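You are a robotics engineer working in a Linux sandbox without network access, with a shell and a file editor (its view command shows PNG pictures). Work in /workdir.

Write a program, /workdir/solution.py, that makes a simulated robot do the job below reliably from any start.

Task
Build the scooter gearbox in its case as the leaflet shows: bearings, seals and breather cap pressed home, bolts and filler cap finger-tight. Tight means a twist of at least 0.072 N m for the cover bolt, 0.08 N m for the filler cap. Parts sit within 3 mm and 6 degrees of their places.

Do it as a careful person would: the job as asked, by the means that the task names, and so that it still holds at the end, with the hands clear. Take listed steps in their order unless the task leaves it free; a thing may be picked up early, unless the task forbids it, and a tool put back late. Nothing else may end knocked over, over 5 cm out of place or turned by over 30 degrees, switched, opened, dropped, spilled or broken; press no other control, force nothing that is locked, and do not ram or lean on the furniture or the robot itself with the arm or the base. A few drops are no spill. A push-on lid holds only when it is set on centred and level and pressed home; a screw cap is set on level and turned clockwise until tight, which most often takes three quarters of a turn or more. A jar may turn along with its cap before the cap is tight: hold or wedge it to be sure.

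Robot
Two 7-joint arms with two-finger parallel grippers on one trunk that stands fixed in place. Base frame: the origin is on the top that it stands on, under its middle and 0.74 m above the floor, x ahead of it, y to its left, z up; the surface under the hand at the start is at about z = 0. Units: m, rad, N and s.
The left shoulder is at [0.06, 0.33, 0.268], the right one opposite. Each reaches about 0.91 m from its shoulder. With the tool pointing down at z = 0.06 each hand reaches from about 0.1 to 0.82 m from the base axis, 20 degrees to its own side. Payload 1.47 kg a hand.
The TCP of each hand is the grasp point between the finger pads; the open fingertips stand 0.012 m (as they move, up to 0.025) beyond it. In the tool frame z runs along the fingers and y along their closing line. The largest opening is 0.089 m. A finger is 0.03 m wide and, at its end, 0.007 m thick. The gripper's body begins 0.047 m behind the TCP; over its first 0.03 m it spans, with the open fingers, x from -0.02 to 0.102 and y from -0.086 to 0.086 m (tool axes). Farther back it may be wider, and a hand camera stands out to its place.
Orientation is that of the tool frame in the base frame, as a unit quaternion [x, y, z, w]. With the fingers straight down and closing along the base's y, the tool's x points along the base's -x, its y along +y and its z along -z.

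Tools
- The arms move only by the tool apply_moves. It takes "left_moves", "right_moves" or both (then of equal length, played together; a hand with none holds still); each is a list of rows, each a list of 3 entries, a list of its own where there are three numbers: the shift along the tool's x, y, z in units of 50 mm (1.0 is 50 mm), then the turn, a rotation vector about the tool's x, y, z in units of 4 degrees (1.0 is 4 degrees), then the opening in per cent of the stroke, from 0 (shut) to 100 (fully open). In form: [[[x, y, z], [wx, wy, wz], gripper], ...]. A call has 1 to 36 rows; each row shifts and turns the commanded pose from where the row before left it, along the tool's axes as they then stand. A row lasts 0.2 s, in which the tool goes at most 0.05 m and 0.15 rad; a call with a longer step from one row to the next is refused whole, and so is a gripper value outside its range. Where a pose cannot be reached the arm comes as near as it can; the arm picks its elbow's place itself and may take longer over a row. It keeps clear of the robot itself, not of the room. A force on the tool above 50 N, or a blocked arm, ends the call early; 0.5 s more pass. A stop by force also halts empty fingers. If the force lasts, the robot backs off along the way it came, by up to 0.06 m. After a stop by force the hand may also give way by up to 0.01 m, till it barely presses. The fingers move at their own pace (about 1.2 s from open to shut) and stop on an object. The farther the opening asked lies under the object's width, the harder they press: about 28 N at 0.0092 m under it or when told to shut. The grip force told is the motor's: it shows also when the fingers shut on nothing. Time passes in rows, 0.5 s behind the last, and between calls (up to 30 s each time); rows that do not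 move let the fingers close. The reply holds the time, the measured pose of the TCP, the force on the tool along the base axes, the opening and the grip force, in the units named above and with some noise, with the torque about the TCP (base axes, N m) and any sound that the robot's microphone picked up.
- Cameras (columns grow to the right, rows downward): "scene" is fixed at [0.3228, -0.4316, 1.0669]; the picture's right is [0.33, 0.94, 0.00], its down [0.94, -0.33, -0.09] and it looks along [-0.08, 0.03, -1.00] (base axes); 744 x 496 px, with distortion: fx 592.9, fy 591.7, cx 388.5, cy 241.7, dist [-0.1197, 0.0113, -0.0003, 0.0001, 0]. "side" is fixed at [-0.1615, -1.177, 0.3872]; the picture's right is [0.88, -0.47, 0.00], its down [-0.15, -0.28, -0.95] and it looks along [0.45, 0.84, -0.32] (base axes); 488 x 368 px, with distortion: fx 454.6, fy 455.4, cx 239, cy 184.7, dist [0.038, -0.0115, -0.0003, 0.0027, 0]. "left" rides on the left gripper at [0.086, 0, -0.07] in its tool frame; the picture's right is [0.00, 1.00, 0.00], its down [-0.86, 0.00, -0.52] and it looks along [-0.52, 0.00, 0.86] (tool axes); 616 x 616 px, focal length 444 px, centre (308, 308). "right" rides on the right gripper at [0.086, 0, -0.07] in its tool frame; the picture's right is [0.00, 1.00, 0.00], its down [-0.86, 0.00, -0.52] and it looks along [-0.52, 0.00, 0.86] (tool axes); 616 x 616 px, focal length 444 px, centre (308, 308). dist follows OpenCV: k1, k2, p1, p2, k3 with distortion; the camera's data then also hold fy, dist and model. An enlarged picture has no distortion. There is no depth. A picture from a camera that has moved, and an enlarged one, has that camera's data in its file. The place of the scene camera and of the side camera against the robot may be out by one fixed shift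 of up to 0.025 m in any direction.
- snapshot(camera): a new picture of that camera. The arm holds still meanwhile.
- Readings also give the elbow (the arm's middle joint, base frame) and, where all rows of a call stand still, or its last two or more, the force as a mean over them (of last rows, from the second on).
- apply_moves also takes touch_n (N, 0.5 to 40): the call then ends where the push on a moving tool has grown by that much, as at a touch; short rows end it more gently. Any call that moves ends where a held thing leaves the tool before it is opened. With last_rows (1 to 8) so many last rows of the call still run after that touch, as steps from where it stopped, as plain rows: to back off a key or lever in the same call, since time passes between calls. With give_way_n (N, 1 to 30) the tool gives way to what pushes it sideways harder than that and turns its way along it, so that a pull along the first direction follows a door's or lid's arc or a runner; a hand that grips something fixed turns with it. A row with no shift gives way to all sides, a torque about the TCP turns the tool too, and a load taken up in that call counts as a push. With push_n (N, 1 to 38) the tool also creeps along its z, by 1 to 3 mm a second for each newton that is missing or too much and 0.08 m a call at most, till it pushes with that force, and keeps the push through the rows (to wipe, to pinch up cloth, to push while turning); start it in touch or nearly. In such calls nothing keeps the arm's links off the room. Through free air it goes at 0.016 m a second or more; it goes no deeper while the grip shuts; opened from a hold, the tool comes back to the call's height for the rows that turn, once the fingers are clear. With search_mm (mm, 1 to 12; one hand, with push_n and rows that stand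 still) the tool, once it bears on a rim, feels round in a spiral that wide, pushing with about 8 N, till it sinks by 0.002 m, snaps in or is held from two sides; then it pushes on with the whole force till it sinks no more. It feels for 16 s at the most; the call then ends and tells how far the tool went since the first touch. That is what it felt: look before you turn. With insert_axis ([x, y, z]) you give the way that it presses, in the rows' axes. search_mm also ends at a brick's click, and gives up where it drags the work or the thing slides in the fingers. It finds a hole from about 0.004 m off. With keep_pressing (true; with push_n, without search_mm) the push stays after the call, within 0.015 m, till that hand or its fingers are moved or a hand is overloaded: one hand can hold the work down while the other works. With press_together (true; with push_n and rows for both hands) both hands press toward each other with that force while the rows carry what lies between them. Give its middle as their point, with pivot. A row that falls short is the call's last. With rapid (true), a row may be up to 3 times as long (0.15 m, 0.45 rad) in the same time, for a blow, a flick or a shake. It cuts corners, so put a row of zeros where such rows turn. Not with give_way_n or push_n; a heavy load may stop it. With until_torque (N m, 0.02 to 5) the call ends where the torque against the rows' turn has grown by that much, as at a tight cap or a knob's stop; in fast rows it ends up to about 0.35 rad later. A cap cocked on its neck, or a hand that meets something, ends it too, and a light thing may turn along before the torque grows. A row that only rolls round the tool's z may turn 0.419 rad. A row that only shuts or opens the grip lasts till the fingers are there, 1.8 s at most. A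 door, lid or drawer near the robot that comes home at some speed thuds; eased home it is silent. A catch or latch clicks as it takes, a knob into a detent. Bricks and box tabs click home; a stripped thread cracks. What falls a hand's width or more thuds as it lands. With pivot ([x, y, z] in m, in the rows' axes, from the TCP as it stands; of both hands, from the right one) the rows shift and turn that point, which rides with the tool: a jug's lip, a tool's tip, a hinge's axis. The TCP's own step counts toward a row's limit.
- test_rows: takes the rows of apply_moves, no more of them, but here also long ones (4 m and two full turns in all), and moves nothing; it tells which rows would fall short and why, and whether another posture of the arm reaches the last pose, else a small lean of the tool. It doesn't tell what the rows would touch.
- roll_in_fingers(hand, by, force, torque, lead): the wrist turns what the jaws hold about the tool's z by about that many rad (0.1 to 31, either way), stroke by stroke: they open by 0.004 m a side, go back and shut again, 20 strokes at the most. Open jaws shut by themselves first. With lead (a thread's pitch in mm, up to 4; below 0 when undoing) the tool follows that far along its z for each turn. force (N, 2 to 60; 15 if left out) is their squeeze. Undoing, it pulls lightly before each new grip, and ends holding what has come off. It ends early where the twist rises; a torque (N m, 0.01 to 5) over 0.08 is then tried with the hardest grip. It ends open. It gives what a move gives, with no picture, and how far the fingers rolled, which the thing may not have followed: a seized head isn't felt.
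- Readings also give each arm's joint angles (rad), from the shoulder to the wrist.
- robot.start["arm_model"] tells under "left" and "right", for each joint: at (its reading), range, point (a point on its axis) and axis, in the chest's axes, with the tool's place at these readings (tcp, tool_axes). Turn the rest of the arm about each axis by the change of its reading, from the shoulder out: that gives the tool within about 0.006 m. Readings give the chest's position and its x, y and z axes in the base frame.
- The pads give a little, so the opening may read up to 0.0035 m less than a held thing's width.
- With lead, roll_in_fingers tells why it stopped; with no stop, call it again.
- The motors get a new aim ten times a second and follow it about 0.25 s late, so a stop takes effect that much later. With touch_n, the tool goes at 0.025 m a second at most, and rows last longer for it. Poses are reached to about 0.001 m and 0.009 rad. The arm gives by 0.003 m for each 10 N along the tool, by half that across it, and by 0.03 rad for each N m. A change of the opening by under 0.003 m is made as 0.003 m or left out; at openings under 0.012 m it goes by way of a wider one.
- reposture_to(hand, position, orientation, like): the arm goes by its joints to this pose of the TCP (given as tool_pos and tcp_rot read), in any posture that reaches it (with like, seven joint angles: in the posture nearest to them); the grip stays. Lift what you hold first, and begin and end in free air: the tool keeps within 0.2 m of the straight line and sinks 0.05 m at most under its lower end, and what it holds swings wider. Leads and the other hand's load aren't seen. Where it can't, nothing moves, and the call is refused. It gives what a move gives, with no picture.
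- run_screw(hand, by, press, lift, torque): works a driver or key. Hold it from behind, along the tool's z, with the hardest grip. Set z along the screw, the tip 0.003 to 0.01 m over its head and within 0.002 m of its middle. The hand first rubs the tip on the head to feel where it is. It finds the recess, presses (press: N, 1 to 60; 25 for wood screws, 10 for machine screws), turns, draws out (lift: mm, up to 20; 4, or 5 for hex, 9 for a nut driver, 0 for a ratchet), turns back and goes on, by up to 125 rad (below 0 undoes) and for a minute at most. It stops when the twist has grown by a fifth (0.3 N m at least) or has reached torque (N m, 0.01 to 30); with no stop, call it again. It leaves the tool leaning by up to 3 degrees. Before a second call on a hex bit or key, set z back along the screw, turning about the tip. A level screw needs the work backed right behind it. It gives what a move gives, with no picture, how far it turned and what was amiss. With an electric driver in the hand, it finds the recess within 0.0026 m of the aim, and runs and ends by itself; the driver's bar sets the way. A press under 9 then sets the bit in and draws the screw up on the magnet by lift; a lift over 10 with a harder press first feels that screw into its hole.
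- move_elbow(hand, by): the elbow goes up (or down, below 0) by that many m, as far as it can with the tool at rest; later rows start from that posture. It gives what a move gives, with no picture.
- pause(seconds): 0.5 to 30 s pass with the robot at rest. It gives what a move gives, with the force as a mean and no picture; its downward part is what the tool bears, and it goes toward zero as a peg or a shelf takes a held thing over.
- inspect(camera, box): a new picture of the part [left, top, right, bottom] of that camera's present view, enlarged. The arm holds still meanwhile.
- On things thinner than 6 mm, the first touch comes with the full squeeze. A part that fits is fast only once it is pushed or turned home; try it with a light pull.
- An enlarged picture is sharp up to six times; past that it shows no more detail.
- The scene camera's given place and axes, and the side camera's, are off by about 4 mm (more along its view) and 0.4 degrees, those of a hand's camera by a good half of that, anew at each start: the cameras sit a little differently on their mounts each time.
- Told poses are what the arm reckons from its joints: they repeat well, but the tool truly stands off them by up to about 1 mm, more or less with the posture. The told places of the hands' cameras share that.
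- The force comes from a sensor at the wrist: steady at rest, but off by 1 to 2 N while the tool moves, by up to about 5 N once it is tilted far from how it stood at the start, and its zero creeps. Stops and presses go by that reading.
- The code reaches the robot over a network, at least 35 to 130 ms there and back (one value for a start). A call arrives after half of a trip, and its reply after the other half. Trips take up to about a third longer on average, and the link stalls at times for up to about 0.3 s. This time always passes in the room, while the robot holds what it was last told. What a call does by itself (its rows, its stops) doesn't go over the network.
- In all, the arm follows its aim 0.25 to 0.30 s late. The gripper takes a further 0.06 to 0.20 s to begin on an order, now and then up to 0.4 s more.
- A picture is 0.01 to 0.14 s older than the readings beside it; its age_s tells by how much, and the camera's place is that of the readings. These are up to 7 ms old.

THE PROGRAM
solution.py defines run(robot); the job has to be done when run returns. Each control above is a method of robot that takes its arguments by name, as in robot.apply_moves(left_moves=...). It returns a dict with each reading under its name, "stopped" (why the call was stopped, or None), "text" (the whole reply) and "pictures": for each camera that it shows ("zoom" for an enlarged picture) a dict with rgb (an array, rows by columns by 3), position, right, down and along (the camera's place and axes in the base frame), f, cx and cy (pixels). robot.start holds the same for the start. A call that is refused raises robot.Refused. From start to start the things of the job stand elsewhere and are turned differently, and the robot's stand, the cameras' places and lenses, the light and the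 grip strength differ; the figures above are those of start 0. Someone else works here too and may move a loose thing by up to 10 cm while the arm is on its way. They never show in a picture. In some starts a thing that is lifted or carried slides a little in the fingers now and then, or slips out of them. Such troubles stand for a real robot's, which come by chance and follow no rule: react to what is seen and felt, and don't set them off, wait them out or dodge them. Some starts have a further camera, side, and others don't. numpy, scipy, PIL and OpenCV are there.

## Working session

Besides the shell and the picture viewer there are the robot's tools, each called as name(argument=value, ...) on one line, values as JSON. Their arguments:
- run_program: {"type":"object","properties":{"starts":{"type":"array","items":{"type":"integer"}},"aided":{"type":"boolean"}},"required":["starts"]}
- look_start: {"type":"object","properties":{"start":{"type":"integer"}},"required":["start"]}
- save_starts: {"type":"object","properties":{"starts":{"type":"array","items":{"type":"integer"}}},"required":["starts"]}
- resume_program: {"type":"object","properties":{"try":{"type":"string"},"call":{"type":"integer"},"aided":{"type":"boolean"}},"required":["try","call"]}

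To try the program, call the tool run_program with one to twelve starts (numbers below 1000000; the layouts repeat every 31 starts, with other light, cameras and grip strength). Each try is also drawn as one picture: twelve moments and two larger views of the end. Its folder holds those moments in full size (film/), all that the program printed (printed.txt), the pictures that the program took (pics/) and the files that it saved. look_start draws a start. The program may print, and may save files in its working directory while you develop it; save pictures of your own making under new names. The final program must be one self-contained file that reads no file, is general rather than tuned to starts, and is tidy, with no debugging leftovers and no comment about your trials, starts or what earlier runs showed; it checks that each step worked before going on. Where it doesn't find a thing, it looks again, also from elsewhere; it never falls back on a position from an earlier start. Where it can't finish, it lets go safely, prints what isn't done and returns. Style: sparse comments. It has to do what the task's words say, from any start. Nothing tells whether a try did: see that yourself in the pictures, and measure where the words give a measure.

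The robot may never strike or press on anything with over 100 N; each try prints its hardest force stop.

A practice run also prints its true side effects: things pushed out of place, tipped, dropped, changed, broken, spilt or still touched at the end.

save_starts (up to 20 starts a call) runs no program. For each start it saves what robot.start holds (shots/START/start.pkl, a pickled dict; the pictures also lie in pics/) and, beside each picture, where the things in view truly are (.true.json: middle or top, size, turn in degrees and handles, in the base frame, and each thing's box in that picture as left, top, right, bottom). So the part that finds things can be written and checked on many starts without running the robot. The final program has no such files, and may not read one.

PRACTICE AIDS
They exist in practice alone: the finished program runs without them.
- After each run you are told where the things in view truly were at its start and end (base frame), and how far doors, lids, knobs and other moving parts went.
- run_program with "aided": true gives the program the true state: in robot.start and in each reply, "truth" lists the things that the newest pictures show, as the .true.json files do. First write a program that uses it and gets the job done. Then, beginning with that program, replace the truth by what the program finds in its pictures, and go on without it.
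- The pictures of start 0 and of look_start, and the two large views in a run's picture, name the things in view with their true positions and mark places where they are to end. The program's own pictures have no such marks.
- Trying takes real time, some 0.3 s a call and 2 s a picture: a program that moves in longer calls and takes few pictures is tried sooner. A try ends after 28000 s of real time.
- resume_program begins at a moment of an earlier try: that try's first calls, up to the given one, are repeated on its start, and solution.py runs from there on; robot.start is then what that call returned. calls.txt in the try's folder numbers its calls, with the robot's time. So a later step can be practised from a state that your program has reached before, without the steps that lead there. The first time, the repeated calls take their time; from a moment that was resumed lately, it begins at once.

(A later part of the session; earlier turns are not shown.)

```bash
cd /workdir && cat src/c_vision.py
```

```text
# Vision

LENS = np.array([86.0, 0.0, -70.0])
LENS_AXES = np.array([[0, -0.8546, -0.5193], [1, 0, 0], [0, -0.5193, 0.8546]])
FOCAL, PIXELS = 444.0, 616


def sample(image, uv):
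    uv = uv.astype(np.float32)
    return cv2.remap(image, uv[..., 0], uv[..., 1], cv2.INTER_LINEAR, borderMode=cv2.BORDER_REPLICATE)


def gradients(image, blur):
    """Slopes of each colour channel as parts of the local brightness."""
    smooth = cv2.GaussianBlur(image, (0, 0), blur)
    light = 8 * (cv2.GaussianBlur(image, (0, 0), 3).mean(2, keepdims=True) + 25)
    return cv2.Sobel(smooth, cv2.CV_32F, 1, 0) / light, cv2.Sobel(smooth, cv2.CV_32F, 0, 1) / light


class View:
    """A picture of the hand camera. The mount, shared by all views, corrects the camera's told place."""

    def __init__(self, picture, tool, mount):
        self.rgb = np.asarray(picture["rgb"], np.float32)
        axes = np.stack([picture[k] for k in ("right", "down", "along")], 1)
        self.told = pose(1000 * np.asarray(picture["position"]), turn_of(axes))
        self.f = picture["f"]
        self.centre = np.array([picture["cx"], picture["cy"]]) - 0.5
        self.tool = tool
        self.mount = mount
        self.smooth = cv2.GaussianBlur(self.rgb, (0, 0), 0.7)
        self.slopes = gradients(self.rgb, 1.0)

    @property
    def camera(self):
        return self.told @ self.mount

    def project(self, points):
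        local = carry(inverse(self.camera), points)
        return self.centre + self.f * local[..., :2] / np.maximum(local[..., 2:], 1.0)

    def shows(self, uv, margin=3):
        return (uv > margin).all(-1) & (uv < np.array(self.rgb.shape[1::-1]) - 1 - margin).all(-1)

    def grain(self, point):
        """Size of a pixel at a point."""
        return carry(inverse(self.camera), point)[2] / self.f

    def foot(self, height):
        """Where the middle of the picture meets a level plane."""
        camera = self.camera
        ray = camera[:3, :3] @ np.r_[(np.array(self.rgb.shape[1::-1]) / 2 - self.centre) / self.f, 1]
        return camera[:3, 3] + ray * (height - camera[2, 3]) / ray[2]

    def sighted(self, edges, place):
        """The edge points that can show in this picture: places, outward normals and pixels."""
        points = carry(place, edges[:, :3])
        outward = edges[:, 3:5] @ place[:3, :2].T
        uv = self.project(points)
        sight = self.camera[:3, 3] - points
        facing = (outward * sight).sum(1) / np.linalg.norm(sight, axis=1)
        seen = self.shows(uv) & ((edges[:, 5] == 0) | (facing * edges[:, 5] > 0.08))
        return points[seen], outward[seen], uv[seen]

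    def colours(self, probe, place):
        uv = self.sighted(probe, place)[2]
        return sample(self.smooth, uv[None])[0] + 2 if len(uv) else np.zeros((0, 3))

    def tinted(self, kind, place):
        """How well the colours at a place suit a kind of part, from 0 to 1."""
        around = self.colours(circle(kind.radius + 5, -kind.height / 2), place)
        light = np.median(around.mean(1)) if len(around) else self.smooth.mean()
        shares = []
        for tint, probe in kind.probes:
            colours = self.colours(probe, place)
            if len(colours) < 4:
                return 0.0
            a, b, spread_a, spread_b, darkest, brightest = TINTS[tint]
            off = (np.log(colours[:, :2] / colours[:, 1:]) - (a, b)) / (spread_a, spread_b)
            lit = colours.mean(1) / light
            shares.append(np.mean((lit > darkest) * (lit < brightest) / (1 + (off ** 2).sum(1) ** 3)))
        return float(np.prod(np.clip(np.array(shares) / 0.7, 0, 1)))

    def match(self, edges, place, reach):
        """For each edge point in sight: its place, its normal in the picture, how far off the nearest edge is."""
        points, outward, uv = self.sighted(edges, place)
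        if not len(points):
            return points, uv, np.zeros(0), np.zeros(0)
        along = self.project(points + 0.1 * np.cross(place[:3, 2], outward)) - uv
        normal = along[:, ::-1] * (1, -1) / np.linalg.norm(along, axis=1, keepdims=True)
        window = max(1.5, reach / self.grain(points.mean(0)))
        steps = np.arange(-np.ceil(window + 1), np.ceil(window + 1) + 0.1, 0.5)
        probes = uv[:, None] + steps[:, None] * normal[:, None]
        gx, gy = (sample(slope, probes) for slope in self.slopes)
        nx, ny = normal.T[:, :, None, None]
        across = np.linalg.norm(gx * nx + gy * ny, axis=2)
        askew = np.linalg.norm(gy * nx - gx * ny, axis=2)
        before, here, after = across[:, :-2], across[:, 1:-1], across[:, 2:]
        peak = (here > before) & (here >= after) & (here > 0.012) & (here > 2 * askew[:, 1:-1])
        merit = peak * np.sqrt(here) * np.exp(-(steps[1:-1] / window) ** 2)
        pick = np.arange(len(points)), merit.argmax(1)
        a, b, c = before[pick], here[pick], after[pick]
        offset = steps[1:-1][pick[1]] + 0.25 * (a - c) / np.minimum(a - 2 * b + c, -1e-9)
        found = merit[pick] > 0
        return points, normal, np.where(found, offset, 0), found * b / (b + 0.02)


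class Plan:
    """A view redrawn on the xy plane of a frame, with the directions of its edges."""

    def __init__(self, view, frame, half, step):
        self.frame, self.step = frame, step
        self.middle = int(half / step)
        axis = np.arange(-self.middle, self.middle + 1) * step
        x, y = np.meshgrid(axis, axis)
        self.points = carry(frame, np.stack([x, y, 0 * x], -1))
        uv = view.project(self.points)
        self.valid = view.shows(uv)
        coarse = step / view.grain(frame[:3, 3])
        source = cv2.GaussianBlur(view.rgb, (0, 0), coarse / 2) if coarse > 1.3 else view.rgb
        self.rgb = sample(source, uv)
        gx, gy = gradients(self.rgb, 0.7)
        doubled = ((gx + 1j * gy) ** 2).sum(2) * self.valid
        self.directions = (doubled / (abs(doubled) + 0.025 ** 2)).astype(np.complex64)

    def response(self, edges):
        """How well the edges fit, from 0 to 1, with their origin at each cell."""
        cells = edges[:, :2] / self.step
        half = int(abs(cells).max()) + 2
        kernel = np.zeros((2 * half + 1, 2 * half + 1), np.complex64)
        column, row = (np.round(cells).astype(int) + half).T
        np.add.at(kernel, (row, column), (edges[:, 3] + 1j * edges[:, 4]) ** 2 / len(edges))
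        return sum(cv2.filter2D(part(self.directions).copy(), -1, part(kernel).copy(), borderType=cv2.BORDER_CONSTANT)
                   for part in (np.real, np.imag))

    def agreement(self, edges):
        """How well edges given in the plan's frame fit, from 0 to 1."""
        column, row = np.clip(np.round(edges[:, :2] / self.step).astype(int) + self.middle, 0, 2 * self.middle).T
        fits = (self.directions[row, column] * (edges[:, 3] - 1j * edges[:, 4]) ** 2).real
        return float(fits.sum() / max(self.valid[row, column].sum(), 0.6 * len(edges)))

    def peaks(self, score, least, apart, count):
        tops = (score > least) & (score == ndimage.maximum_filter(score, 2 * int(apart / self.step) + 1))
        cells = np.argwhere(tops)[np.argsort(-score[tops])[:count]]
        return [(float(score[tuple(cell)]), tuple(cell)) for cell in cells]

    def frame_at(self, cell):
        return self.frame @ level((cell[1] - self.middle) * self.step, (cell[0] - self.middle) * self.step, 0)


def best_turn(view, edges, place, period):
    """Turns a pose about its axis to where the edges fit best; gives how well they do, and the pose."""
    count = int(period * np.linalg.norm(edges[:, :2], axis=1).max()) + 3
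    places = [place @ level(0, 0, 0, period * i / count) for i in range(count)]
    return max(((float(np.mean([0, *view.match(edges, turned, 0.7)[3]])), turned) for turned in places),
               key=lambda entry: entry[0])


def search_round(view, kind, centre, half):
    """Likely poses of a round part whose top lies on the xy plane of the frame centre."""
    step = max(0.7 * view.grain(centre[:3, 3]), half / 350, kind.detail)
    heights = np.unique(kind.rims[:, 2])
    plans = [Plan(view, centre @ level(0, 0, z), half + kind.radius, step) for z in heights]
    scores = np.mean([plan.response(kind.rims[kind.rims[:, 2] == z]) for plan, z in zip(plans, heights)], 0)
    return [(score, plans[-1].frame_at(cell)) for score, cell in plans[-1].peaks(scores, 0.3, min(half / 10, 4), 80)]


def search_flange(view, kind, centre, half):
    """Likely poses of the case, gasket or cover, from pairs of holes."""
    plan = Plan(view, centre, half + kind.radius, 0.7)
    lugs = np.max([plan.response(circle(radius, 0)) for radius in (4.2, 6.1)], 0) + plan.response(circle(LUG, 0))
    found = [(cell[1] - plan.middle + 1j * (cell[0] - plan.middle)) * plan.step for _, cell in plan.peaks(lugs, 0.7, 8, 20)]
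    holes = [complex(*hole) for hole in BOLT_HOLES + DOWEL_HOLES]
    guesses = []
    for (p, q), (a, b) in product(combinations(found, 2), permutations(holes, 2)):
        if abs(abs(q - p) / abs(b - a) - 1) < 0.04:
            yaw = np.angle((q - p) / (b - a))
            origin = (p + q - (a + b) * np.exp(1j * yaw)) / 2
            guesses.append(centre @ level(origin.real, origin.imag, 0, yaw))
    guesses.sort(key=lambda guess: -plan.agreement(moved(kind.rims, inverse(centre) @ guess)))
    fitted = [fit([view], kind.edges, guess, (3, 3, 4, 0.01, 0.01, 0.03), (3, 1.5)) for guess in guesses[:2]]
    return [(share, place) for place, share in fitted]


def search(view, kind, centre=None, half=190):
    """The poses at which a part shows in a view, by shape and tint, with scores from 0 to 1, the best first."""
    centre = level(*view.foot(kind.top)) if centre is None else centre
    guesses = (search_flange if kind.period > np.pi else search_round)(view, kind, centre, half)
    if 0 < kind.period < np.pi:
        guesses = [best_turn(view, kind.edges, place, kind.period) for _, place in guesses if view.tinted(kind, place) > 0.4]
    scored = [(score * view.tinted(kind, place), place) for score, place in guesses]
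    return sorted((entry for entry in scored if entry[0] > 0.3), key=lambda entry: -entry[0])


def measure(view, kind, centre, half, spread):
    """The pose of a part that is expected near centre, by shape alone, and the share of its edges that show."""
    guesses = [place for _, place in (search_flange if kind.period > np.pi else search_round)(view, kind, centre, half)[:4]]
    if 0 < kind.period < np.pi:
        guesses = [best_turn(view, kind.edges, place, kind.period)[1] for place in guesses]
    return max((fit([view], kind.edges, guess, spread) for guess in guesses + [centre]), key=lambda entry: entry[1])


def fit(views, edges, start, spread, reaches=(1.0, 0.5, 0.25), mount_spread=None):
    """Moves a thing's edges onto those in the views; gives its pose and the share of edges that were found.

    spread tells how far the pose may be from start: along, then about, the thing's own axes.
    With mount_spread the camera's mount is fitted as well; its turns are about the tool's axes.
    """
    spreads = np.r_[spread, mount_spread if mount_spread is not None else []]
    mount = views[0].mount
    first_mount = mount.copy()
    change = np.zeros(len(spreads))
    place = start
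    for reach in np.repeat(reaches, 3):
        rows, targets, hits = [np.diag(1 / spreads)], [-change / spreads], []
        for view in views:
            points, normal, offset, weight = view.match(edges, place, reach)
            camera = view.camera
            local = carry(inverse(camera), points)
            grain = local[:, 2] / view.f
            pull = np.c_[normal, -(normal * local[:, :2]).sum(1) / local[:, 2]]
            world = pull @ camera[:3, :3].T
            slope = np.c_[world @ start[:3, :3], np.cross(points - place[:3, 3], world) @ start[:3, :3]]
            if mount_spread is not None:
                slope = np.c_[slope, -pull, -np.cross(local, pull) @ LENS_AXES.T]
            miss = offset * grain
            noise = np.maximum(0.06, 0.5 * grain)
            trust = np.sqrt(weight / (1 + (miss / np.maximum(0.5 * reach, 0.6 * grain)) ** 2) ** 2) / noise
            rows.append(slope * trust[:, None])
            targets.append(miss * trust)
            hits.append((weight > 0) & (abs(miss) < np.maximum(0.15, 0.9 * grain)))
        change += np.linalg.lstsq(np.vstack(rows), np.concatenate(targets), rcond=None)[0]
        place = start @ pose(change[:3], change[3:6])
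        if mount_spread is not None:
            mount[:] = first_mount @ pose(change[6:9], change[9:] @ LENS_AXES)
    hits = np.concatenate(hits)
    return place, float(hits.sum() / max(len(hits), 20))
```

```bash
cd /workdir && cat src/d_hand.py src/e_bench.py
```

```text
# The arm

STROKE = 88.8
SHOULDER = np.array([60.0, -330.0, 268.0])
FLIPPING_PLACE = upright(260, -430, 250, 90 * DEG)
GIVE = np.array([0.14, 0.14, 0.3])  # mm for each N


def tip_reach(opening):
    """How far the fingertips stand beyond the TCP."""
    return float(np.interp(opening, (0, 13, 27, 40, 53, 71, 89), (24.2, 24.8, 24.8, 24.0, 22.5, 18.2, 12.1)))


def bearing_of(point):
    return np.arctan2(point[1] - SHOULDER[1], point[0] - SHOULDER[0])


def cramped(point):
    """Whether the elbow would have to fold past its end for the TCP to reach a point, unless the wrist is flipped."""
    return bool(np.hypot(distance(point, SHOULDER) - 76, point[2] + 247 - SHOULDER[2]) < 146)


def wrist_angle(point, yaw, flipped):
    return wrap(bearing_of(point) + (0.75 if flipped else np.pi) - yaw)


def off_the_base(tool):
    """A pose moved out from the arm's base so far that the hand can turn freely."""
    out = tool[:2, 3] - SHOULDER[:2]
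    return pose((*out * max(215 / np.linalg.norm(out) - 1, 0), 0)) @ tool


class Arm:
    def __init__(self, start, side):
        self.model = model = start["arm_model"][side]
        self.chest = pose(1000 * np.asarray(start["chest position"]))
        self.tool = pose(1000 * np.asarray(model["tcp"]), turn_of(np.transpose(model["tool_axes"])))
        self.limits = np.transpose(model["range"])[:, :6] + [[0.05], [-0.05]]

    def forward(self, joints):
        chain = self.chest
        for at, point, axis, angle in zip(self.model["at"], self.model["point"], self.model["axis"], joints):
            pivot = 1000 * np.asarray(point)
            chain = chain @ pose(pivot, np.asarray(axis) * (angle - at)) @ pose(-pivot)
        return chain @ self.tool

    def posture(self, tool, flipped):
        """Joint angles for a tool pose, with the elbow up."""
        seed = np.array([0.8, -0.5, -0.6, 2.5, 2.7, -1] if flipped else [0, -0.5, 0, 2.5, 0, 1])
        seed[0] += bearing_of(tool[:3, 3])

        def misfit(joints):
            error = inverse(tool) @ self.forward([*joints, 0])
            return np.r_[error[:3, 3], 200 * (error[:3, 2] - (0, 0, 1)), (joints - seed) * (0.3, 0.3, 3, 0.3, 6, 0.3)]

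        joints = least_squares(misfit, seed, bounds=self.limits, ftol=1e-3).x
        return np.r_[joints, yaw_of(inverse(self.forward([*joints, 0])) @ tool)]


class Hand:
    def __init__(self, robot, side):
        self.robot, self.side = robot, side
        self.reply = robot.start
        self.asked = STROKE
        self.arm = Arm(robot.start, side) if 'arm_model' in robot.start else dev_arm(side)
        self.mount = np.eye(4)
        self.lens = None
        self.aim = self.pose
        self.holds = 0.0
        self.snapped = False

    def reading(self, name):
        return np.asarray(self.reply[f"{self.side}_{name}"], float)

    @property
    def pose(self):
        return pose(1000 * self.reading("tool_pos"), Rotation.from_quat(self.reading("tcp_rot")).as_rotvec())

    @property
    def xyz(self):
        return self.pose[:3, 3]

    @property
    def opening(self):
        return 1000 * float(self.reading("opening"))

    @property
    def tips(self):
        """Height of the fingertips."""
        return self.xyz[2] - tip_reach(self.opening)

    @property
    def force(self):
        return self.reading("force")

    @property
    def twist(self):
        return float(self.reading("torque")[2])

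    @property
    def flipped(self):
        return bool(abs(self.reading("joint angles")[4]) > np.pi / 2)

    def use(self, control, **arguments):
        """Calls a control; gives the reason if it was stopped."""
        self.reply = getattr(self.robot, control)(**arguments)
        self.snapped |= any(line.startswith("heard") and "snap" in line for line in self.reply["text"].splitlines())
        if self.opening < self.holds - 4:
            self.aim, self.holds = self.pose, 0.0
            raise Trouble("the part slipped out of the fingers")
        return self.reply["stopped"]

    def follow(self, path, **options):
        """Takes the commanded pose through a list of poses, one for each row."""
        grip = float(np.clip(100 * self.asked / STROKE, 0, 100))
        for first in range(0, len(path), 36):
            poses = [self.aim] + list(path[first:first + 36])
            steps = [inverse(a) @ b for a, b in zip(poses, poses[1:])]
            rows = [[list(np.round(step[:3, 3] / 50, 6)), list(np.round(turn_of(step) / (4 * DEG), 6)), grip]
                    for step in steps]
            stopped = self.use("apply_moves", **{f"{self.side}_moves": rows}, **options)
            self.aim = poses[-1]
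            if stopped or "push_n" in options:
                self.aim = min(poses, key=lambda p: np.linalg.norm(p[:3, 3] - self.xyz)
                               + 50 * np.linalg.norm(turn_of(inverse(p) @ self.pose))).copy()
                self.aim[2, 3] = self.xyz[2] - GIVE[2] * self.force[2] * ("push_n" in options)
            error = inverse(self.aim) @ self.pose
            note("err", self.xyz - self.aim[:3, 3], self.aim[:3, :3] @ turn_of(error) / DEG)
            if np.linalg.norm(self.force) < 3 and np.linalg.norm([*error[:3, 3], *(100 * turn_of(error))]) > 2.5:
                self.aim = self.pose
            if stopped:
                return stopped
        return None

    def stay(self, rows, **options):
        return self.follow([self.aim] * rows, **options)

    def line(self, target, step=40.0, rest=0, **options):
        shift, turn = target[:3, 3] - self.aim[:3, 3], turn_of(inverse(self.aim) @ target)
        count = int(max(np.linalg.norm(shift) / step, np.linalg.norm(turn) / 0.14)) + 1
        path = [pose(shift * i / count) @ self.aim @ pose(turn=turn * i / count) for i in range(1, count + 1)]
        return self.follow(path + [target] * rest, **options)

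    def shift(self, x=0.0, y=0.0, z=0.0, **options):
        return self.line(pose((x, y, z)) @ self.aim, **options)

    def rise_to(self, height, **options):
        if self.aim[2, 3] < height - 1:
            return self.shift(z=height - self.aim[2, 3], **options)
        return None

    def grip(self, opening):
        self.asked, self.holds = opening, 0.0
        self.stay(2)

    def roll(self, by, lead):
        """Screws clockwise, stroke by stroke; gives how far, and whether the twist rose."""
        self.holds = 0.0
        stopped = self.use("roll_in_fingers", hand=self.side, by=by, force=15, torque=0.1, lead=lead)
        self.aim, self.asked = self.pose, self.opening
        return float(self.reply["fingers rolled"]), bool(stopped)

    def bear_down(self, force):
        """Builds up a straight push, cancelling the side force that the arm's give brings."""
        for _ in range(8):
            wanting = force - self.force[2]
            if wanting < 1.5 or self.shift(*GIVE * (*self.force[:2], -min(wanting + 1, 13)), step=1.5):
                break

    def ease(self):
        """Takes the strain off the tool without moving it."""
        if np.linalg.norm(self.aim[:3, 3] - self.xyz) > 1.2:
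            self.line(pose(self.xyz - self.aim[:3, 3]) @ self.aim, step=3)

    def swing(self, target, flipped):
        """Goes through free air by the joints, in stages if the robot finds no way in one."""
        for stages in (1, 4, 8):
            try:
                way = np.linspace(self.reading("joint angles"), self.arm.posture(target, flipped), stages + 1)[1:]
                for tool, joints in zip([*map(self.arm.forward, way[:-1]), target], way):
                    stopped = self.use("reposture_to", hand=self.side, position=list(tool[:3, 3] / 1000),
                                       orientation=list(Rotation.from_matrix(tool[:3, :3]).as_quat()), like=list(joints))
                    self.aim = self.pose if stopped else tool
                    if stopped:
                        raise Trouble("the arm met something on its way")
                return
            except self.robot.Refused:
                continue
        self.line(target)

    def travel(self, target, flipped=False):
        if distance(self.xyz, SHOULDER) < 210:
            self.line(off_the_base(self.aim))
        if flipped != self.flipped:
            self.swing(FLIPPING_PLACE, self.flipped)
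            self.swing(FLIPPING_PLACE, flipped)
        self.swing(off_the_base(target), flipped)
        if distance(target[:3, 3], SHOULDER) < 215:
            self.line(target)

    def view(self, box=None):
        """Takes a picture. Once the lens's place on the hand is known, the picture is tied to the last reading."""
        if box is None:
            picture = self.robot.snapshot(camera=self.side)["pictures"][self.side]
        else:
            picture = self.robot.inspect(camera=self.side, box=[int(v) for v in box])["pictures"]["zoom"]
        view = View(picture, self.pose, self.mount)
        if self.lens is not None:
            view.told = self.pose @ self.lens
        return view

    def view_of(self, points, margin):
        """An enlarged picture that takes in the points and a margin round them."""
        local = (carry(inverse(self.pose), np.atleast_2d(points)) - LENS) @ LENS_AXES
        depth = np.maximum(local[:, 2:], 20)
        uv = PIXELS / 2 + FOCAL * local[:, :2] / depth
        low, high = (uv - FOCAL * margin / depth).min(0), (uv + FOCAL * margin / depth).max(0)
        size = int(np.clip((high - low).max(), PIXELS / 6 + 1, PIXELS))
        left, top = np.clip((low + high - size) / 2, 0, PIXELS - size).astype(int)
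        return self.view((left, top, left + size, top + size))


# The table

KIT = {CASE: 1, COVER: 1, GASKET: 1, FINAL_GEAR: 1, COUNTERSHAFT: 1, LARGE_BEARING: 1, MEDIUM_BEARING: 1,
       SMALL_BEARING: 1, OUTPUT_SEAL: 1, INPUT_SEAL: 1, FILLER: 1, WASHER: 1, BOLT: 4, DOWEL: 2, BREATHER: 1,
       OUTPUT_SHAFT: 1, INPUT_SHAFT: 1}
OUTLOOKS = ((120, -670, 0), (390, -670, 0), (390, -410, 20), (320, -420, 90), (390, -150, 110), (170, -150, 180))
TRAVEL_HEIGHT = 240.0


def outline(kind, place, top):
    """Discs (x, y, radius, top) that cover a thing."""
    discs = [(0, 0, kind.radius)]
    if kind.period > np.pi:
        discs = [(*centre, LUG) for centre in BOLT_HOLES + DOWEL_HOLES]
        discs += [(*centre, radius + WALL) for centre, radius in CAVITY]
    return np.array([(*carry(place, (x, y, 0))[:2], radius, top) for x, y, radius in discs])


def room(tool, opening, discs):
    """The narrowest gap between the gripper and the discs that reach up to it."""
    x, y = np.abs(carry(inverse(tool), np.c_[discs[:, :2], 0 * discs[:, 0]])[:, None, :2] - [(0, 0), (60, 0)]).T
    tips = tool[2, 3] - tip_reach(opening)
    half = opening / 2
    gaps = [np.hypot(np.maximum(x[part] - depth, 0), np.maximum(y[part] - width, 0)) - discs[:, 2]
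            + 2 * np.maximum(tips + height - discs[:, 3], 0)
            for part, depth, width, height in ((0, 15, half + 7, 0), (0, 11, half + 14, 8), (0, 20, half + 24, 38),
                                               (0, 20, half + 42, 48), (1, 42, 50, 68), (0, 45, 60, 95))]
    return float(np.min(gaps))


class Bench:
    """Keeps track of where the case and the loose parts are."""

    def __init__(self, hand):
        self.hand = hand
        self.case = None
        self.layer = (CASE, CASE.top)
        self.built_up = CASE.top
        self.wanted = dict(KIT)
        self.loose = []

    def go_over(self, tool, flipped=False):
        """Goes to a pose from above."""
        hand = self.hand
        turn = wrap(yaw_of(hand.pose) - yaw_of(tool))
        if distance(hand.xyz, tool[:3, 3]) > 40 or abs(turn) > 0.2 or flipped != hand.flipped:
            hand.rise_to(TRAVEL_HEIGHT)
            hand.travel(pose((0, 0, max(TRAVEL_HEIGHT - tool[2, 3], 0))) @ tool, flipped)
        else:
            hand.rise_to(tool[2, 3])
        hand.line(tool, rest=1)

    def overlook(self, x, y, yaw):
        tool = upright(0, 0, 0, yaw, -15 * DEG)
        lens = np.array([x - 35 * np.cos(yaw), y - 35 * np.sin(yaw), 350])
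        self.go_over(pose(lens - carry(tool, LENS)) @ tool)
        return [self.hand.view((left, 0, left + 390, 390)) for left in (0, 226)]

    def behind_case(self, view, place):
        eye, point = view.camera[:3, 3], place[:3, 3]
        sight = [eye + (point - eye) * (eye[2] - z) / (eye[2] - point[2]) for z in (point[2], max(point[2], 70))]
        return beyond_cavity(carry(inverse(self.case), sight)).min() < WALL

    def note(self, views, kinds):
        """Adds the parts that show in the views and are not yet accounted for."""
        for kind in kinds:
            found = [(score, view, place) for view in views for score, place in search(view, kind)]
            for score, view, place in sorted(found, key=lambda entry: -entry[0]):
                if len(self.places(kind)) >= self.wanted[kind] or score < 0.45:
                    break
                if place[1, 3] > 10 or kind is not CASE and self.case is not None and self.behind_case(view, place):
                    continue
                discs = np.vstack([outline(*thing, 0) for thing in self.loose] + [(0, 1e3, 0, 0)])
                if (np.linalg.norm(discs[:, :2] - place[:2, 3], axis=1) > discs[:, 2] + min(kind.radius, 20) - 3).all():
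                    if kind is WASHER:
                        place = best_turn(view, RAILS, place, np.pi)[1]
                    self.loose.append((kind, level(*place[:3, 3], yaw_of(place))))
                    if kind is CASE:
                        self.case = place

    def places(self, kind):
        return [place for other, place in self.loose if other is kind]

    def forget(self, place):
        self.loose = [thing for thing in self.loose if thing[1] is not place]

    def survey(self, shift=0.0):
        views = [view for x, y, yaw in OUTLOOKS for view in self.overlook(x + shift, y + shift, yaw * DEG)]
        self.loose = [thing for thing in self.loose if thing[0] is CASE]
        self.note(views, [kind for kind in KIT if len(self.places(kind)) < self.wanted[kind]])

    def calibrate(self):
        """Finds the camera's true place on the hand by turning the wrist over the case."""
        hand, (x, y, _) = self.hand, self.case[:3, 3]
        yaws = bearing_of((x, y)) + np.array([45, 135, 225, 315]) * DEG
        self.go_over(upright(x, y, 235, yaws[0]))
        views = []
        for height, yaw in zip([235] * 4 + [130] * 4, [*yaws, *yaws[::-1]]):
            hand.line(upright(x, y, height, yaw), rest=1)
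            views.append(hand.view())
        places = [place for view in views[:4] for _, place in search(view, CASE, level(x, y, CASE.top), 30)[:1]]
        if len(places) < 4:
            raise Trouble("the case does not show from all sides")
        case = level(*np.mean(places, 0)[:2, 3], CASE.top, yaw_of(places[0]))
        offsets = [(case - place)[:3, 3] @ view.camera[:3, :3] for view, place in zip(views, places)]
        hand.mount[:] = hand.mount @ pose(np.mean(offsets, 0))
        for count, reaches in ((4, (3, 2, 1, 0.5)), (8, (1.5, 1, 0.6))):
            case, share = fit(views[:count], CASE.edges, case, (5, 5, 0.01, 0.005, 0.005, 0.03), reaches,
                              (3, 3, 5, 0.01, 0.01, 1e-6))
        note("calibrated", share, hand.mount[:3, 3], turn_of(hand.mount) / DEG)
        if share < 0.6:
            raise Trouble("the views of the case disagree")
        self.case = case
        lens = np.mean([inverse(view.tool) @ view.told for view in views], 0)
        hand.lens = pose(lens[:3, 3], turn_of(lens))

    def where(self, kind):
        """The last known pose of a loose part; looks round again if there is none."""
        for shift in (0, 50, -50):
            if self.places(kind):
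                break
            self.survey(shift)
        if not self.places(kind):
            raise GiveUp(f"the {kind.name} is nowhere to be seen")
        return self.places(kind)[0]

    def obstacles(self, apart_from):
        """Discs for all that stands round a place; the leaflet is taken to stand close behind the parts."""
        discs = [outline(kind, place, kind.top) for kind, place in self.loose if place is not apart_from]
        discs += [[(*carry(self.case, (*centre, 0))[:2], 9, self.built_up) for centre in (INPUT, OUTPUT)]]
        back = max(apart_from[0, 3] + 40, self.case[0, 3] + 235)
        discs += [[(back + 1000 + 0.3 * z, apart_from[1, 3], 1000, z + 20) for z in range(0, 200, 20)]]
        return np.vstack(discs + [(*SHOULDER[:2], 70, 300)])
```

```bash
cd /workdir && cat src/f_job.py
```

```text
# The job

@dataclass(frozen=True)
class Grasp:
    """The fingertips go depth below the part's top and close on width, at a spot and in one of the turns."""
    depth: float
    width: float
    turns: tuple = tuple(range(0, 360, 10))
    spot: tuple = (0.0, 0.0)
    play: float = 12.0


@dataclass(frozen=True)
class Seat:
    """Where a part belongs: a spot on the case's plan and the height of its top.

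    The hand comes turned by turn degrees against the case. On its way down the part passes gates: at each it may
    catch at the first height over its home and is through at the second. It is lowered to stop over its home, or
    until it bears with limit N. It is then let go, pressed with the fingers opened to press, or screwed with a lead.
    """
    kind: Kind
    spot: tuple
    height: float
    turn: float
    gates: tuple
    stop: float
    limit: float = 6.0
    press: float = None
    lead: float = None


GRASPS = {
    LARGE_BEARING: Grasp(6.5, 39.6), MEDIUM_BEARING: Grasp(6, 34.6), SMALL_BEARING: Grasp(5.5, 31.6),
    OUTPUT_SHAFT: Grasp(28, 16.6), INPUT_SHAFT: Grasp(28, 14.7), COUNTERSHAFT: Grasp(10.5, 14.7),
    FINAL_GEAR: Grasp(8.5, 30), WASHER: Grasp(4.5, 26, (90, 270)), DOWEL: Grasp(12.5, 12),
    GASKET: Grasp(3.2, 6, (-2,), (-3.0, -49.5)), COVER: Grasp(-1.5, 42.2, (90, 270), OUTPUT),
    BOLT: Grasp(6.5, 13, tuple(range(30, 360, 60)), play=10),
    OUTPUT_SEAL: Grasp(5, 32), INPUT_SEAL: Grasp(5, 26), BREATHER: Grasp(9, 14.5), FILLER: Grasp(8, 24.5),
}
SEATS = (
    Seat(SMALL_BEARING, INPUT, 25.7, 0, ((8, 5.5),), 4.3, press=0),
    Seat(MEDIUM_BEARING, COUNTER, 26.7, 180, ((8, 5),), 3.8, press=0),
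    Seat(LARGE_BEARING, OUTPUT, 27.7, 180, ((8, 4.5),), 3.3, press=0),
    Seat(OUTPUT_SHAFT, OUTPUT, 112, 180, ((8, 2),), 0),
    Seat(INPUT_SHAFT, INPUT, 100, 0, ((8, 2),), 0),
    Seat(COUNTERSHAFT, COUNTER, 71, 180, ((14, 10.5), (8, 2)), 0),
    Seat(FINAL_GEAR, OUTPUT, 65, 180, ((69, 64.5), (20, 15), (3, 2.5)), -1),
    Seat(WASHER, COUNTER, 60, 180, ((13, 6),), 4),
    Seat(DOWEL, DOWEL_HOLES[0], 73.6, 285, ((8, 6.8),), 3, 8, press=0),
    Seat(DOWEL, DOWEL_HOLES[1], 73.6, 105, ((8, 6.8),), 3, 8, press=0),
    Seat(GASKET, (0, 0), 65, 0, ((10, 5.5),), 3.7, 2),
    Seat(COVER, (0, 0), 71.1, 0, ((47, 41), (35, 29), (9, 1.8)), -1.5, 8),
    *(Seat(BOLT, hole, 82, turn, ((25, 20), (11, 10.5)), 6, 4, lead=1.25)
      for hole, turn in zip(BOLT_HOLES, (230, 205, 215, 265))),
    Seat(OUTPUT_SEAL, OUTPUT, 88.4, 180, ((32.6, 27), (5, 3.8)), 1.5, press=19.5),
    Seat(INPUT_SEAL, INPUT, 88.4, 180, ((20.6, 15), (5, 3.8)), 1.5, press=17.5),
    Seat(BREATHER, NIPPLE, 89.5, 270, ((8.3, 5.5),), 1, press=0),
    Seat(FILLER, FILLER_HOLE, 88.6, 180, ((7, 6.1),), 2.5, 4, lead=1.5),
)
PROBES = ((0, 0), (0.9, 0), (-0.9, 0), (0, 0.9), (0, -0.9), (1.8, 0), (-1.8, 0), (1.2, 1.5), (-1.2, -1.5),
          (1.2, -1.5), (-1.2, 1.5))
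TIGHT = 0.12  # N m


def grasp_pose(kind, place, yaw, above=0.0):
    grasp = GRASPS[kind]
    x, y, z = carry(place, (*grasp.spot, -grasp.depth))
    return upright(x, y, z + tip_reach(grasp.width) + above, yaw)


def leeway(kind, across, along, tilt):
    return across, across, along, tilt, tilt, 0.05 if kind.period else 1e-3


class Fitter:
    def __init__(self, robot):
        self.hand = Hand(robot, "right")
        self.bench = Bench(self.hand)
        self.kind = None
        self.origin = None
        self.held = None
        self.seen = None
        self.clearness = 0.0

    # Taking a part

    def best_yaw(self, kind, place):
        grasp, discs = GRASPS[kind], self.bench.obstacles(place)

        def merit(yaw):
            tool = grasp_pose(kind, place, yaw)
            gap = room(tool, grasp.width + grasp.play, discs)
            wrist = abs(wrist_angle(tool[:2, 3], yaw, cramped(tool[:3, 3])))
            return min(gap, 15) - 100 * max(wrist - 2.6, 0) - 0.5 * wrist

        return max(yaw_of(place) + np.array(grasp.turns) * DEG, key=merit)

    def look_closely(self, kind, place):
        """The pose of a loose part as seen from just above it."""
        view = self.hand.view_of(carry(place, ((0, 0, 0), (0, 0, -kind.height))), kind.radius + 14)
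        found, share = measure(view, kind, place, 14, leeway(kind, 2, 0.1, 0.004))
        note("look", kind.name, found[:3, 3] - place[:3, 3], found[2, 3] - kind.top, share)
        if share < 0.4:
            raise Trouble(f"the {kind.name} is no longer where it was")
        return found

    def pick(self, kind):
        hand, bench, grasp = self.hand, self.bench, GRASPS[kind]
        known = bench.where(kind)
        above = grasp.depth + (45 if kind.radius < 50 else 110)
        yaw = self.best_yaw(kind, known)
        hand.asked = grasp.width + grasp.play
        bench.go_over(grasp_pose(kind, known, yaw, above), cramped(grasp_pose(kind, known, yaw)[:3, 3]))
        place = self.look_closely(kind, known)
        if len(grasp.turns) < 10 and kind.period:
            yaw += wrap(yaw_of(place) - yaw_of(known), kind.period)
        tool = grasp_pose(kind, place, yaw)
        if (hand.line(pose((0, 0, abs(grasp.depth) + 12)) @ tool, step=15, touch_n=5)
                or hand.line(tool, step=3, rest=1, touch_n=5)):
            raise Trouble(f"the fingers met something beside the {kind.name}")
        hand.grip(0)
        note("grip", hand.opening, hand.xyz - tool[:3, 3], hand.force)
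        if abs(hand.opening - grasp.width) > 2.5:
            raise Trouble(f"the fingers missed the {kind.name}")
        self.learn_hold(kind, place)
        self.kind, self.origin, hand.holds = kind, (place, yaw), hand.opening
        bench.forget(known)
        hand.shift(z=25, step=5)

    def learn_hold(self, kind, place):
        """Measures the gripped part while it still rests, so that its height is known."""
        hand = self.hand
        view = hand.view_of(carry(place, kind.edges[:, :3]), 8)
        resting, self.clearness = fit([view], kind.edges, place, leeway(kind, 2, 0.01, 0.02), (2, 1, 0.5, 0.25))
        seen, share = fit([view], kind.edges, resting, leeway(kind, 1, 1, 0.02))
        self.held, self.seen = inverse(hand.pose) @ resting, inverse(hand.pose) @ seen
        note("ref", (inverse(hand.pose) @ place)[:3, 3], self.held[:3, 3], self.seen[:3, 3], self.seen[:2, 2] / DEG, self.clearness, share)
        if self.clearness < 0.25:
            raise Trouble(f"the fingers have no proper hold of the {kind.name}")

    def check_hold(self):
        """Measures how the part has shifted in the fingers."""
        hand, kind = self.hand, self.kind
        expected = hand.pose @ self.seen
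        view = hand.view_of(carry(expected, kind.edges[:, :3]), 8)
        reaches = (4, 2, 1, 0.5, 0.25) if kind.radius > 50 else (1, 0.5, 0.25)
        place, share = fit([view], kind.edges, expected, leeway(kind, 1, 1, 0.02), reaches)
        if share < 0.7 * self.clearness:
            pads = hand.pose @ pose((0, 0, 21))
            guesses = [pads @ pose((x, 0, z), (0, tilt * DEG, 0)) @ inverse(pads) @ expected
                       for x, z, tilt in product((-3, 0, 3), (-2, 0, 2, 4, 7, 10), (-8, 0, 8))]
            place, share = max((fit([view], kind.edges, guess, leeway(kind, 2, 2, 0.1), (2, 1, 0.5, 0.25))
                                for guess in guesses), key=lambda entry: entry[1])
            note("wide", share)
        seen = inverse(hand.pose) @ place
        shift = (seen - self.seen)[:3, 3]
        sight = (self.seen[:3, 3] - LENS) / np.linalg.norm(self.seen[:3, 3] - LENS)
        note("hold", self.held[:3, 3], shift, np.cross(shift, sight)[1], seen[:2, 2] / DEG, share)
        if share < 0.45 * self.clearness:
            raise Trouble(f"the {kind.name} sits badly in the fingers")
        if kind.radius < 50 and abs(np.cross(shift, sight)[1]) < 0.35:
            # Distance from the lens is the least sure, so it is kept unless the part has moved across the picture.
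            shift -= sight * (shift @ sight)
            seen[:3, 3] = self.seen[:3, 3] + shift
        self.held = pose(self.held[:3, 3] + shift, turn_of(seen)) if kind.radius < 50 else seen
        self.seen = seen

    # Setting it in

    def locate(self):
        """Measures the case anew from where the hand now is, by its uppermost layer."""
        kind, height = self.bench.layer
        place = self.bench.case @ level(0, 0, height - CASE.top)
        found, share = fit([self.hand.view()], kind.edges, place, (1, 1, 0.5, 0.002, 0.002, 0.003), (1.5, 0.7, 0.35))
        note("locate", found[:3, 3] - place[:3, 3], (yaw_of(found) - yaw_of(place)) / DEG, share)
        return (found if share > 0.25 else place) @ level(0, 0, CASE.top - height)

    def holding_at(self, home, yaw, above=0.0):
        """The tool pose that holds the part level over its home; a round part is turned so that the hand has yaw."""
        if self.kind.period < np.pi:
            home = level(*home[:3, 3], yaw - yaw_of(inverse(self.held)))
        return pose((0, 0, above)) @ home @ inverse(self.held)

    def over(self, home):
        """How far the held part is above its home."""
        return (self.hand.pose @ self.held)[2, 3] - home[2, 3]

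    def bring(self, seat, yaw):
        """Brings the held part to just short of its seat and measures both; gives the part's pose when home."""
        hand, bench = self.hand, self.bench
        offset = level(*seat.spot, seat.height - CASE.top)
        home = bench.case @ offset
        bench.go_over(self.holding_at(home, yaw, bench.built_up + self.kind.height + 16 - seat.height),
                      cramped(self.holding_at(home, yaw)[:3, 3]))
        self.check_hold()
        home = self.locate() @ offset
        if hand.line(self.holding_at(home, yaw, seat.gates[0][0] + 5), step=15, rest=1, touch_n=6):
            raise Trouble(f"the {self.kind.name} met something above its seat")
        self.check_hold()
        return self.locate() @ offset

    def line_up(self, tool):
        """Goes to a pose just short of a gate and makes sure that the part's foot is centred there."""
        hand, foot = self.hand, carry(self.held, (0, 0, -self.kind.height))
        aim = tool
        for _ in range(4):
            if hand.line(aim, step=3, touch_n=6):
                break
            miss = carry(hand.pose, foot) - carry(tool, foot)
            note("lined", miss)
            if np.hypot(*miss[:2]) < 0.4:
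                break
            aim = pose(miss * (-0.5, -0.5, 0)) @ aim
            hand.shift(z=3)

    def feed(self, home, stop, limit):
        """Lowers the part in small steps, giving way sideways, until it is down to stop over its home or it bears."""
        hand, free = self.hand, self.free
        for _ in range(int(self.over(home) - stop) + 8):
            push = hand.force - free
            if self.over(home) < stop + 0.4 or push[2] > limit:
                break
            hand.shift(*0.2 * push[:2] * (np.hypot(*push[:2]) > 1), -1.3)
        note("fed", self.over(home), hand.force - free)

    def enter(self, home, yaw, gates, stop, limit):
        """Takes the part down through the gates, feeling round for each one at which it catches."""
        hand = self.hand
        self.free = hand.force
        for number, (mouth, through) in enumerate(gates):
            for tried, (x, y) in enumerate(PROBES):
                if tried or not number:
                    shift = level(0, 0, 0, yaw)[:3, :2] @ (x, y)
                    self.line_up(self.holding_at(pose(shift) @ home, yaw, mouth + 2))
                elif self.over(home) > mouth + 4:
                    hand.shift(z=mouth + 2 - self.over(home), step=2, touch_n=4)
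                self.feed(home, through - 1.2 if number + 1 < len(gates) else stop, limit)
                if self.over(home) < through:
                    break
                hand.ease()
                hand.shift(z=max(mouth + 5 - self.over(home), 3), step=2)
                self.check_hold()
            else:
                raise Trouble(f"the {self.kind.name} does not go into its seat")

    def let_go(self, play):
        hand = self.hand
        hand.ease()
        hand.grip(hand.opening + play)
        hand.shift(z=abs(GRASPS[self.kind].depth) + 10, step=5)
        self.kind = None

    def press(self, seat, home, yaw):
        """Presses a part home with the fingertips."""
        hand = self.hand
        tool = upright(*home[:3, 3] + (0, 0, tip_reach(seat.press)), yaw)
        hand.grip(seat.press)
        hand.line(pose((0, 0, -2)) @ tool, step=1.5, touch_n=4)
        note("touch", hand.tips - home[2, 3])
        for force in (15, 28, 38, 46, 49):
            if hand.snapped or force > 40 and hand.tips < home[2, 3] + 0.7 and seat.kind is DOWEL:
                break
            hand.bear_down(force)
            note("press", hand.tips - home[2, 3], hand.force, hand.snapped)
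        proud = hand.tips - home[2, 3]
        hand.ease()
        hand.shift(z=10, step=5)
        return proud

    def sight(self, kind, home, above):
        """The pose of a part that stands about so far above its home, and the share of its edges that show."""
        view = self.hand.view_of(carry(pose((0, 0, above)) @ home, kind.edges[:, :3]), 8)
        guesses = [pose((0, 0, above + step)) @ home for step in (0, -2, 2, 4)]
        if 0 < kind.period < np.pi:
            guesses = [best_turn(view, kind.edges, guess, kind.period)[1] for guess in guesses]
        place, share = max((fit([view], kind.edges, guess, leeway(kind, 0.5, 1, 0.01), (1.5, 0.7, 0.3)) for guess in guesses),
                           key=lambda entry: entry[1])
        note("sight", kind.name, (place - home)[:3, 3], place[:2, 2] / DEG, share)
        return place, share

    def screw(self, seat, home):
        """Runs the held part down its thread and tightens it."""
        hand, kind = self.hand, seat.kind
        above = self.over(home)
        hand.ease()
        self.kind = None
        for _ in range(8):
            rolled, stopped = hand.roll(13, seat.lead)
            hand.grip(GRASPS[kind].width + 8)
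            place, share = self.sight(kind, home, max(above - seat.lead * rolled / (2 * np.pi), 0))
            if share < 0.3:
                raise Trouble(f"the {kind.name} has left its hole")
            above = place[2, 3] - home[2, 3]
            yaw = yaw_of(hand.pose) + 60 * DEG * (hand.reading("joint angles")[6] > -1.8)
            if kind.period:
                yaw += wrap(yaw_of(place) + GRASPS[kind].turns[0] * DEG - yaw, kind.period)
            hand.line(grasp_pose(kind, place, yaw), step=3)
            if stopped and self.tighten():
                hand.shift(z=GRASPS[kind].depth + 10, step=5)
                return above
        raise Trouble(f"the {kind.name} does not come tight")

    def tighten(self):
        """Turns the part in small steps until it holds a steady twist."""
        hand, opening = self.hand, self.hand.opening
        twists, zero = [], hand.twist
        hand.grip(0)
        while len(twists) < 20 and not (len(twists) > 2 and min(twists[-3:]) > TIGHT):
            hand.line(hand.aim @ pose(turn=(0, 0, 1.5 * DEG)))
            twists.append(hand.twist - zero)
        note("twists", zero, np.array(twists), hand.opening)
        hand.grip(opening)
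        return min(twists[-3:]) > TIGHT

    def put_back(self):
        """Returns the held part to where it was taken from."""
        hand, kind, (place, yaw) = self.hand, self.kind, self.origin
        hand.ease()
        hand.rise_to(self.bench.built_up + kind.height + 30, step=5)
        self.bench.go_over(self.holding_at(place, yaw, 30), cramped(self.holding_at(place, yaw)[:3, 3]))
        self.enter(place, yaw, ((18, 12), (4, 2)), -1, 4)
        self.let_go(8)

    def install(self, seat):
        hand, bench, kind = self.hand, self.bench, seat.kind
        yaw = yaw_of(bench.case) + seat.turn * DEG
        self.pick(kind)
        home = self.bring(seat, yaw)
        hand.snapped = False
        self.enter(home, yaw, seat.gates, seat.stop, seat.limit)
        if seat.lead:
            self.screw(seat, home)
        else:
            self.let_go(3 if seat.height < CASE.top and seat.press is not None else 6)
        if seat.press is not None:
            self.press(seat, home, yaw)
        hand.rise_to(seat.height + (70 if kind.radius < 50 else 120), step=15)
        self.sight(kind, home, 0)
        bench.wanted[kind] -= 1
        bench.built_up = max(bench.built_up, seat.height)
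        if kind.period > np.pi:
            bench.layer = (kind, seat.height)

    def complete(self, seat):
        for _ in range(4):
            try:
                return self.install(seat)
            except Trouble as trouble:
                print(trouble)
                note("TROUBLE", trouble)
                hand = self.hand
                if hand.holds:
                    self.put_back()
                else:
                    self.kind = None
                    hand.ease()
                    hand.grip(min(hand.opening + 8, STROKE))
                    hand.shift(z=30, step=5)
                self.bench.survey()
        raise GiveUp(f"the {seat.kind.name} could not be fitted")
```

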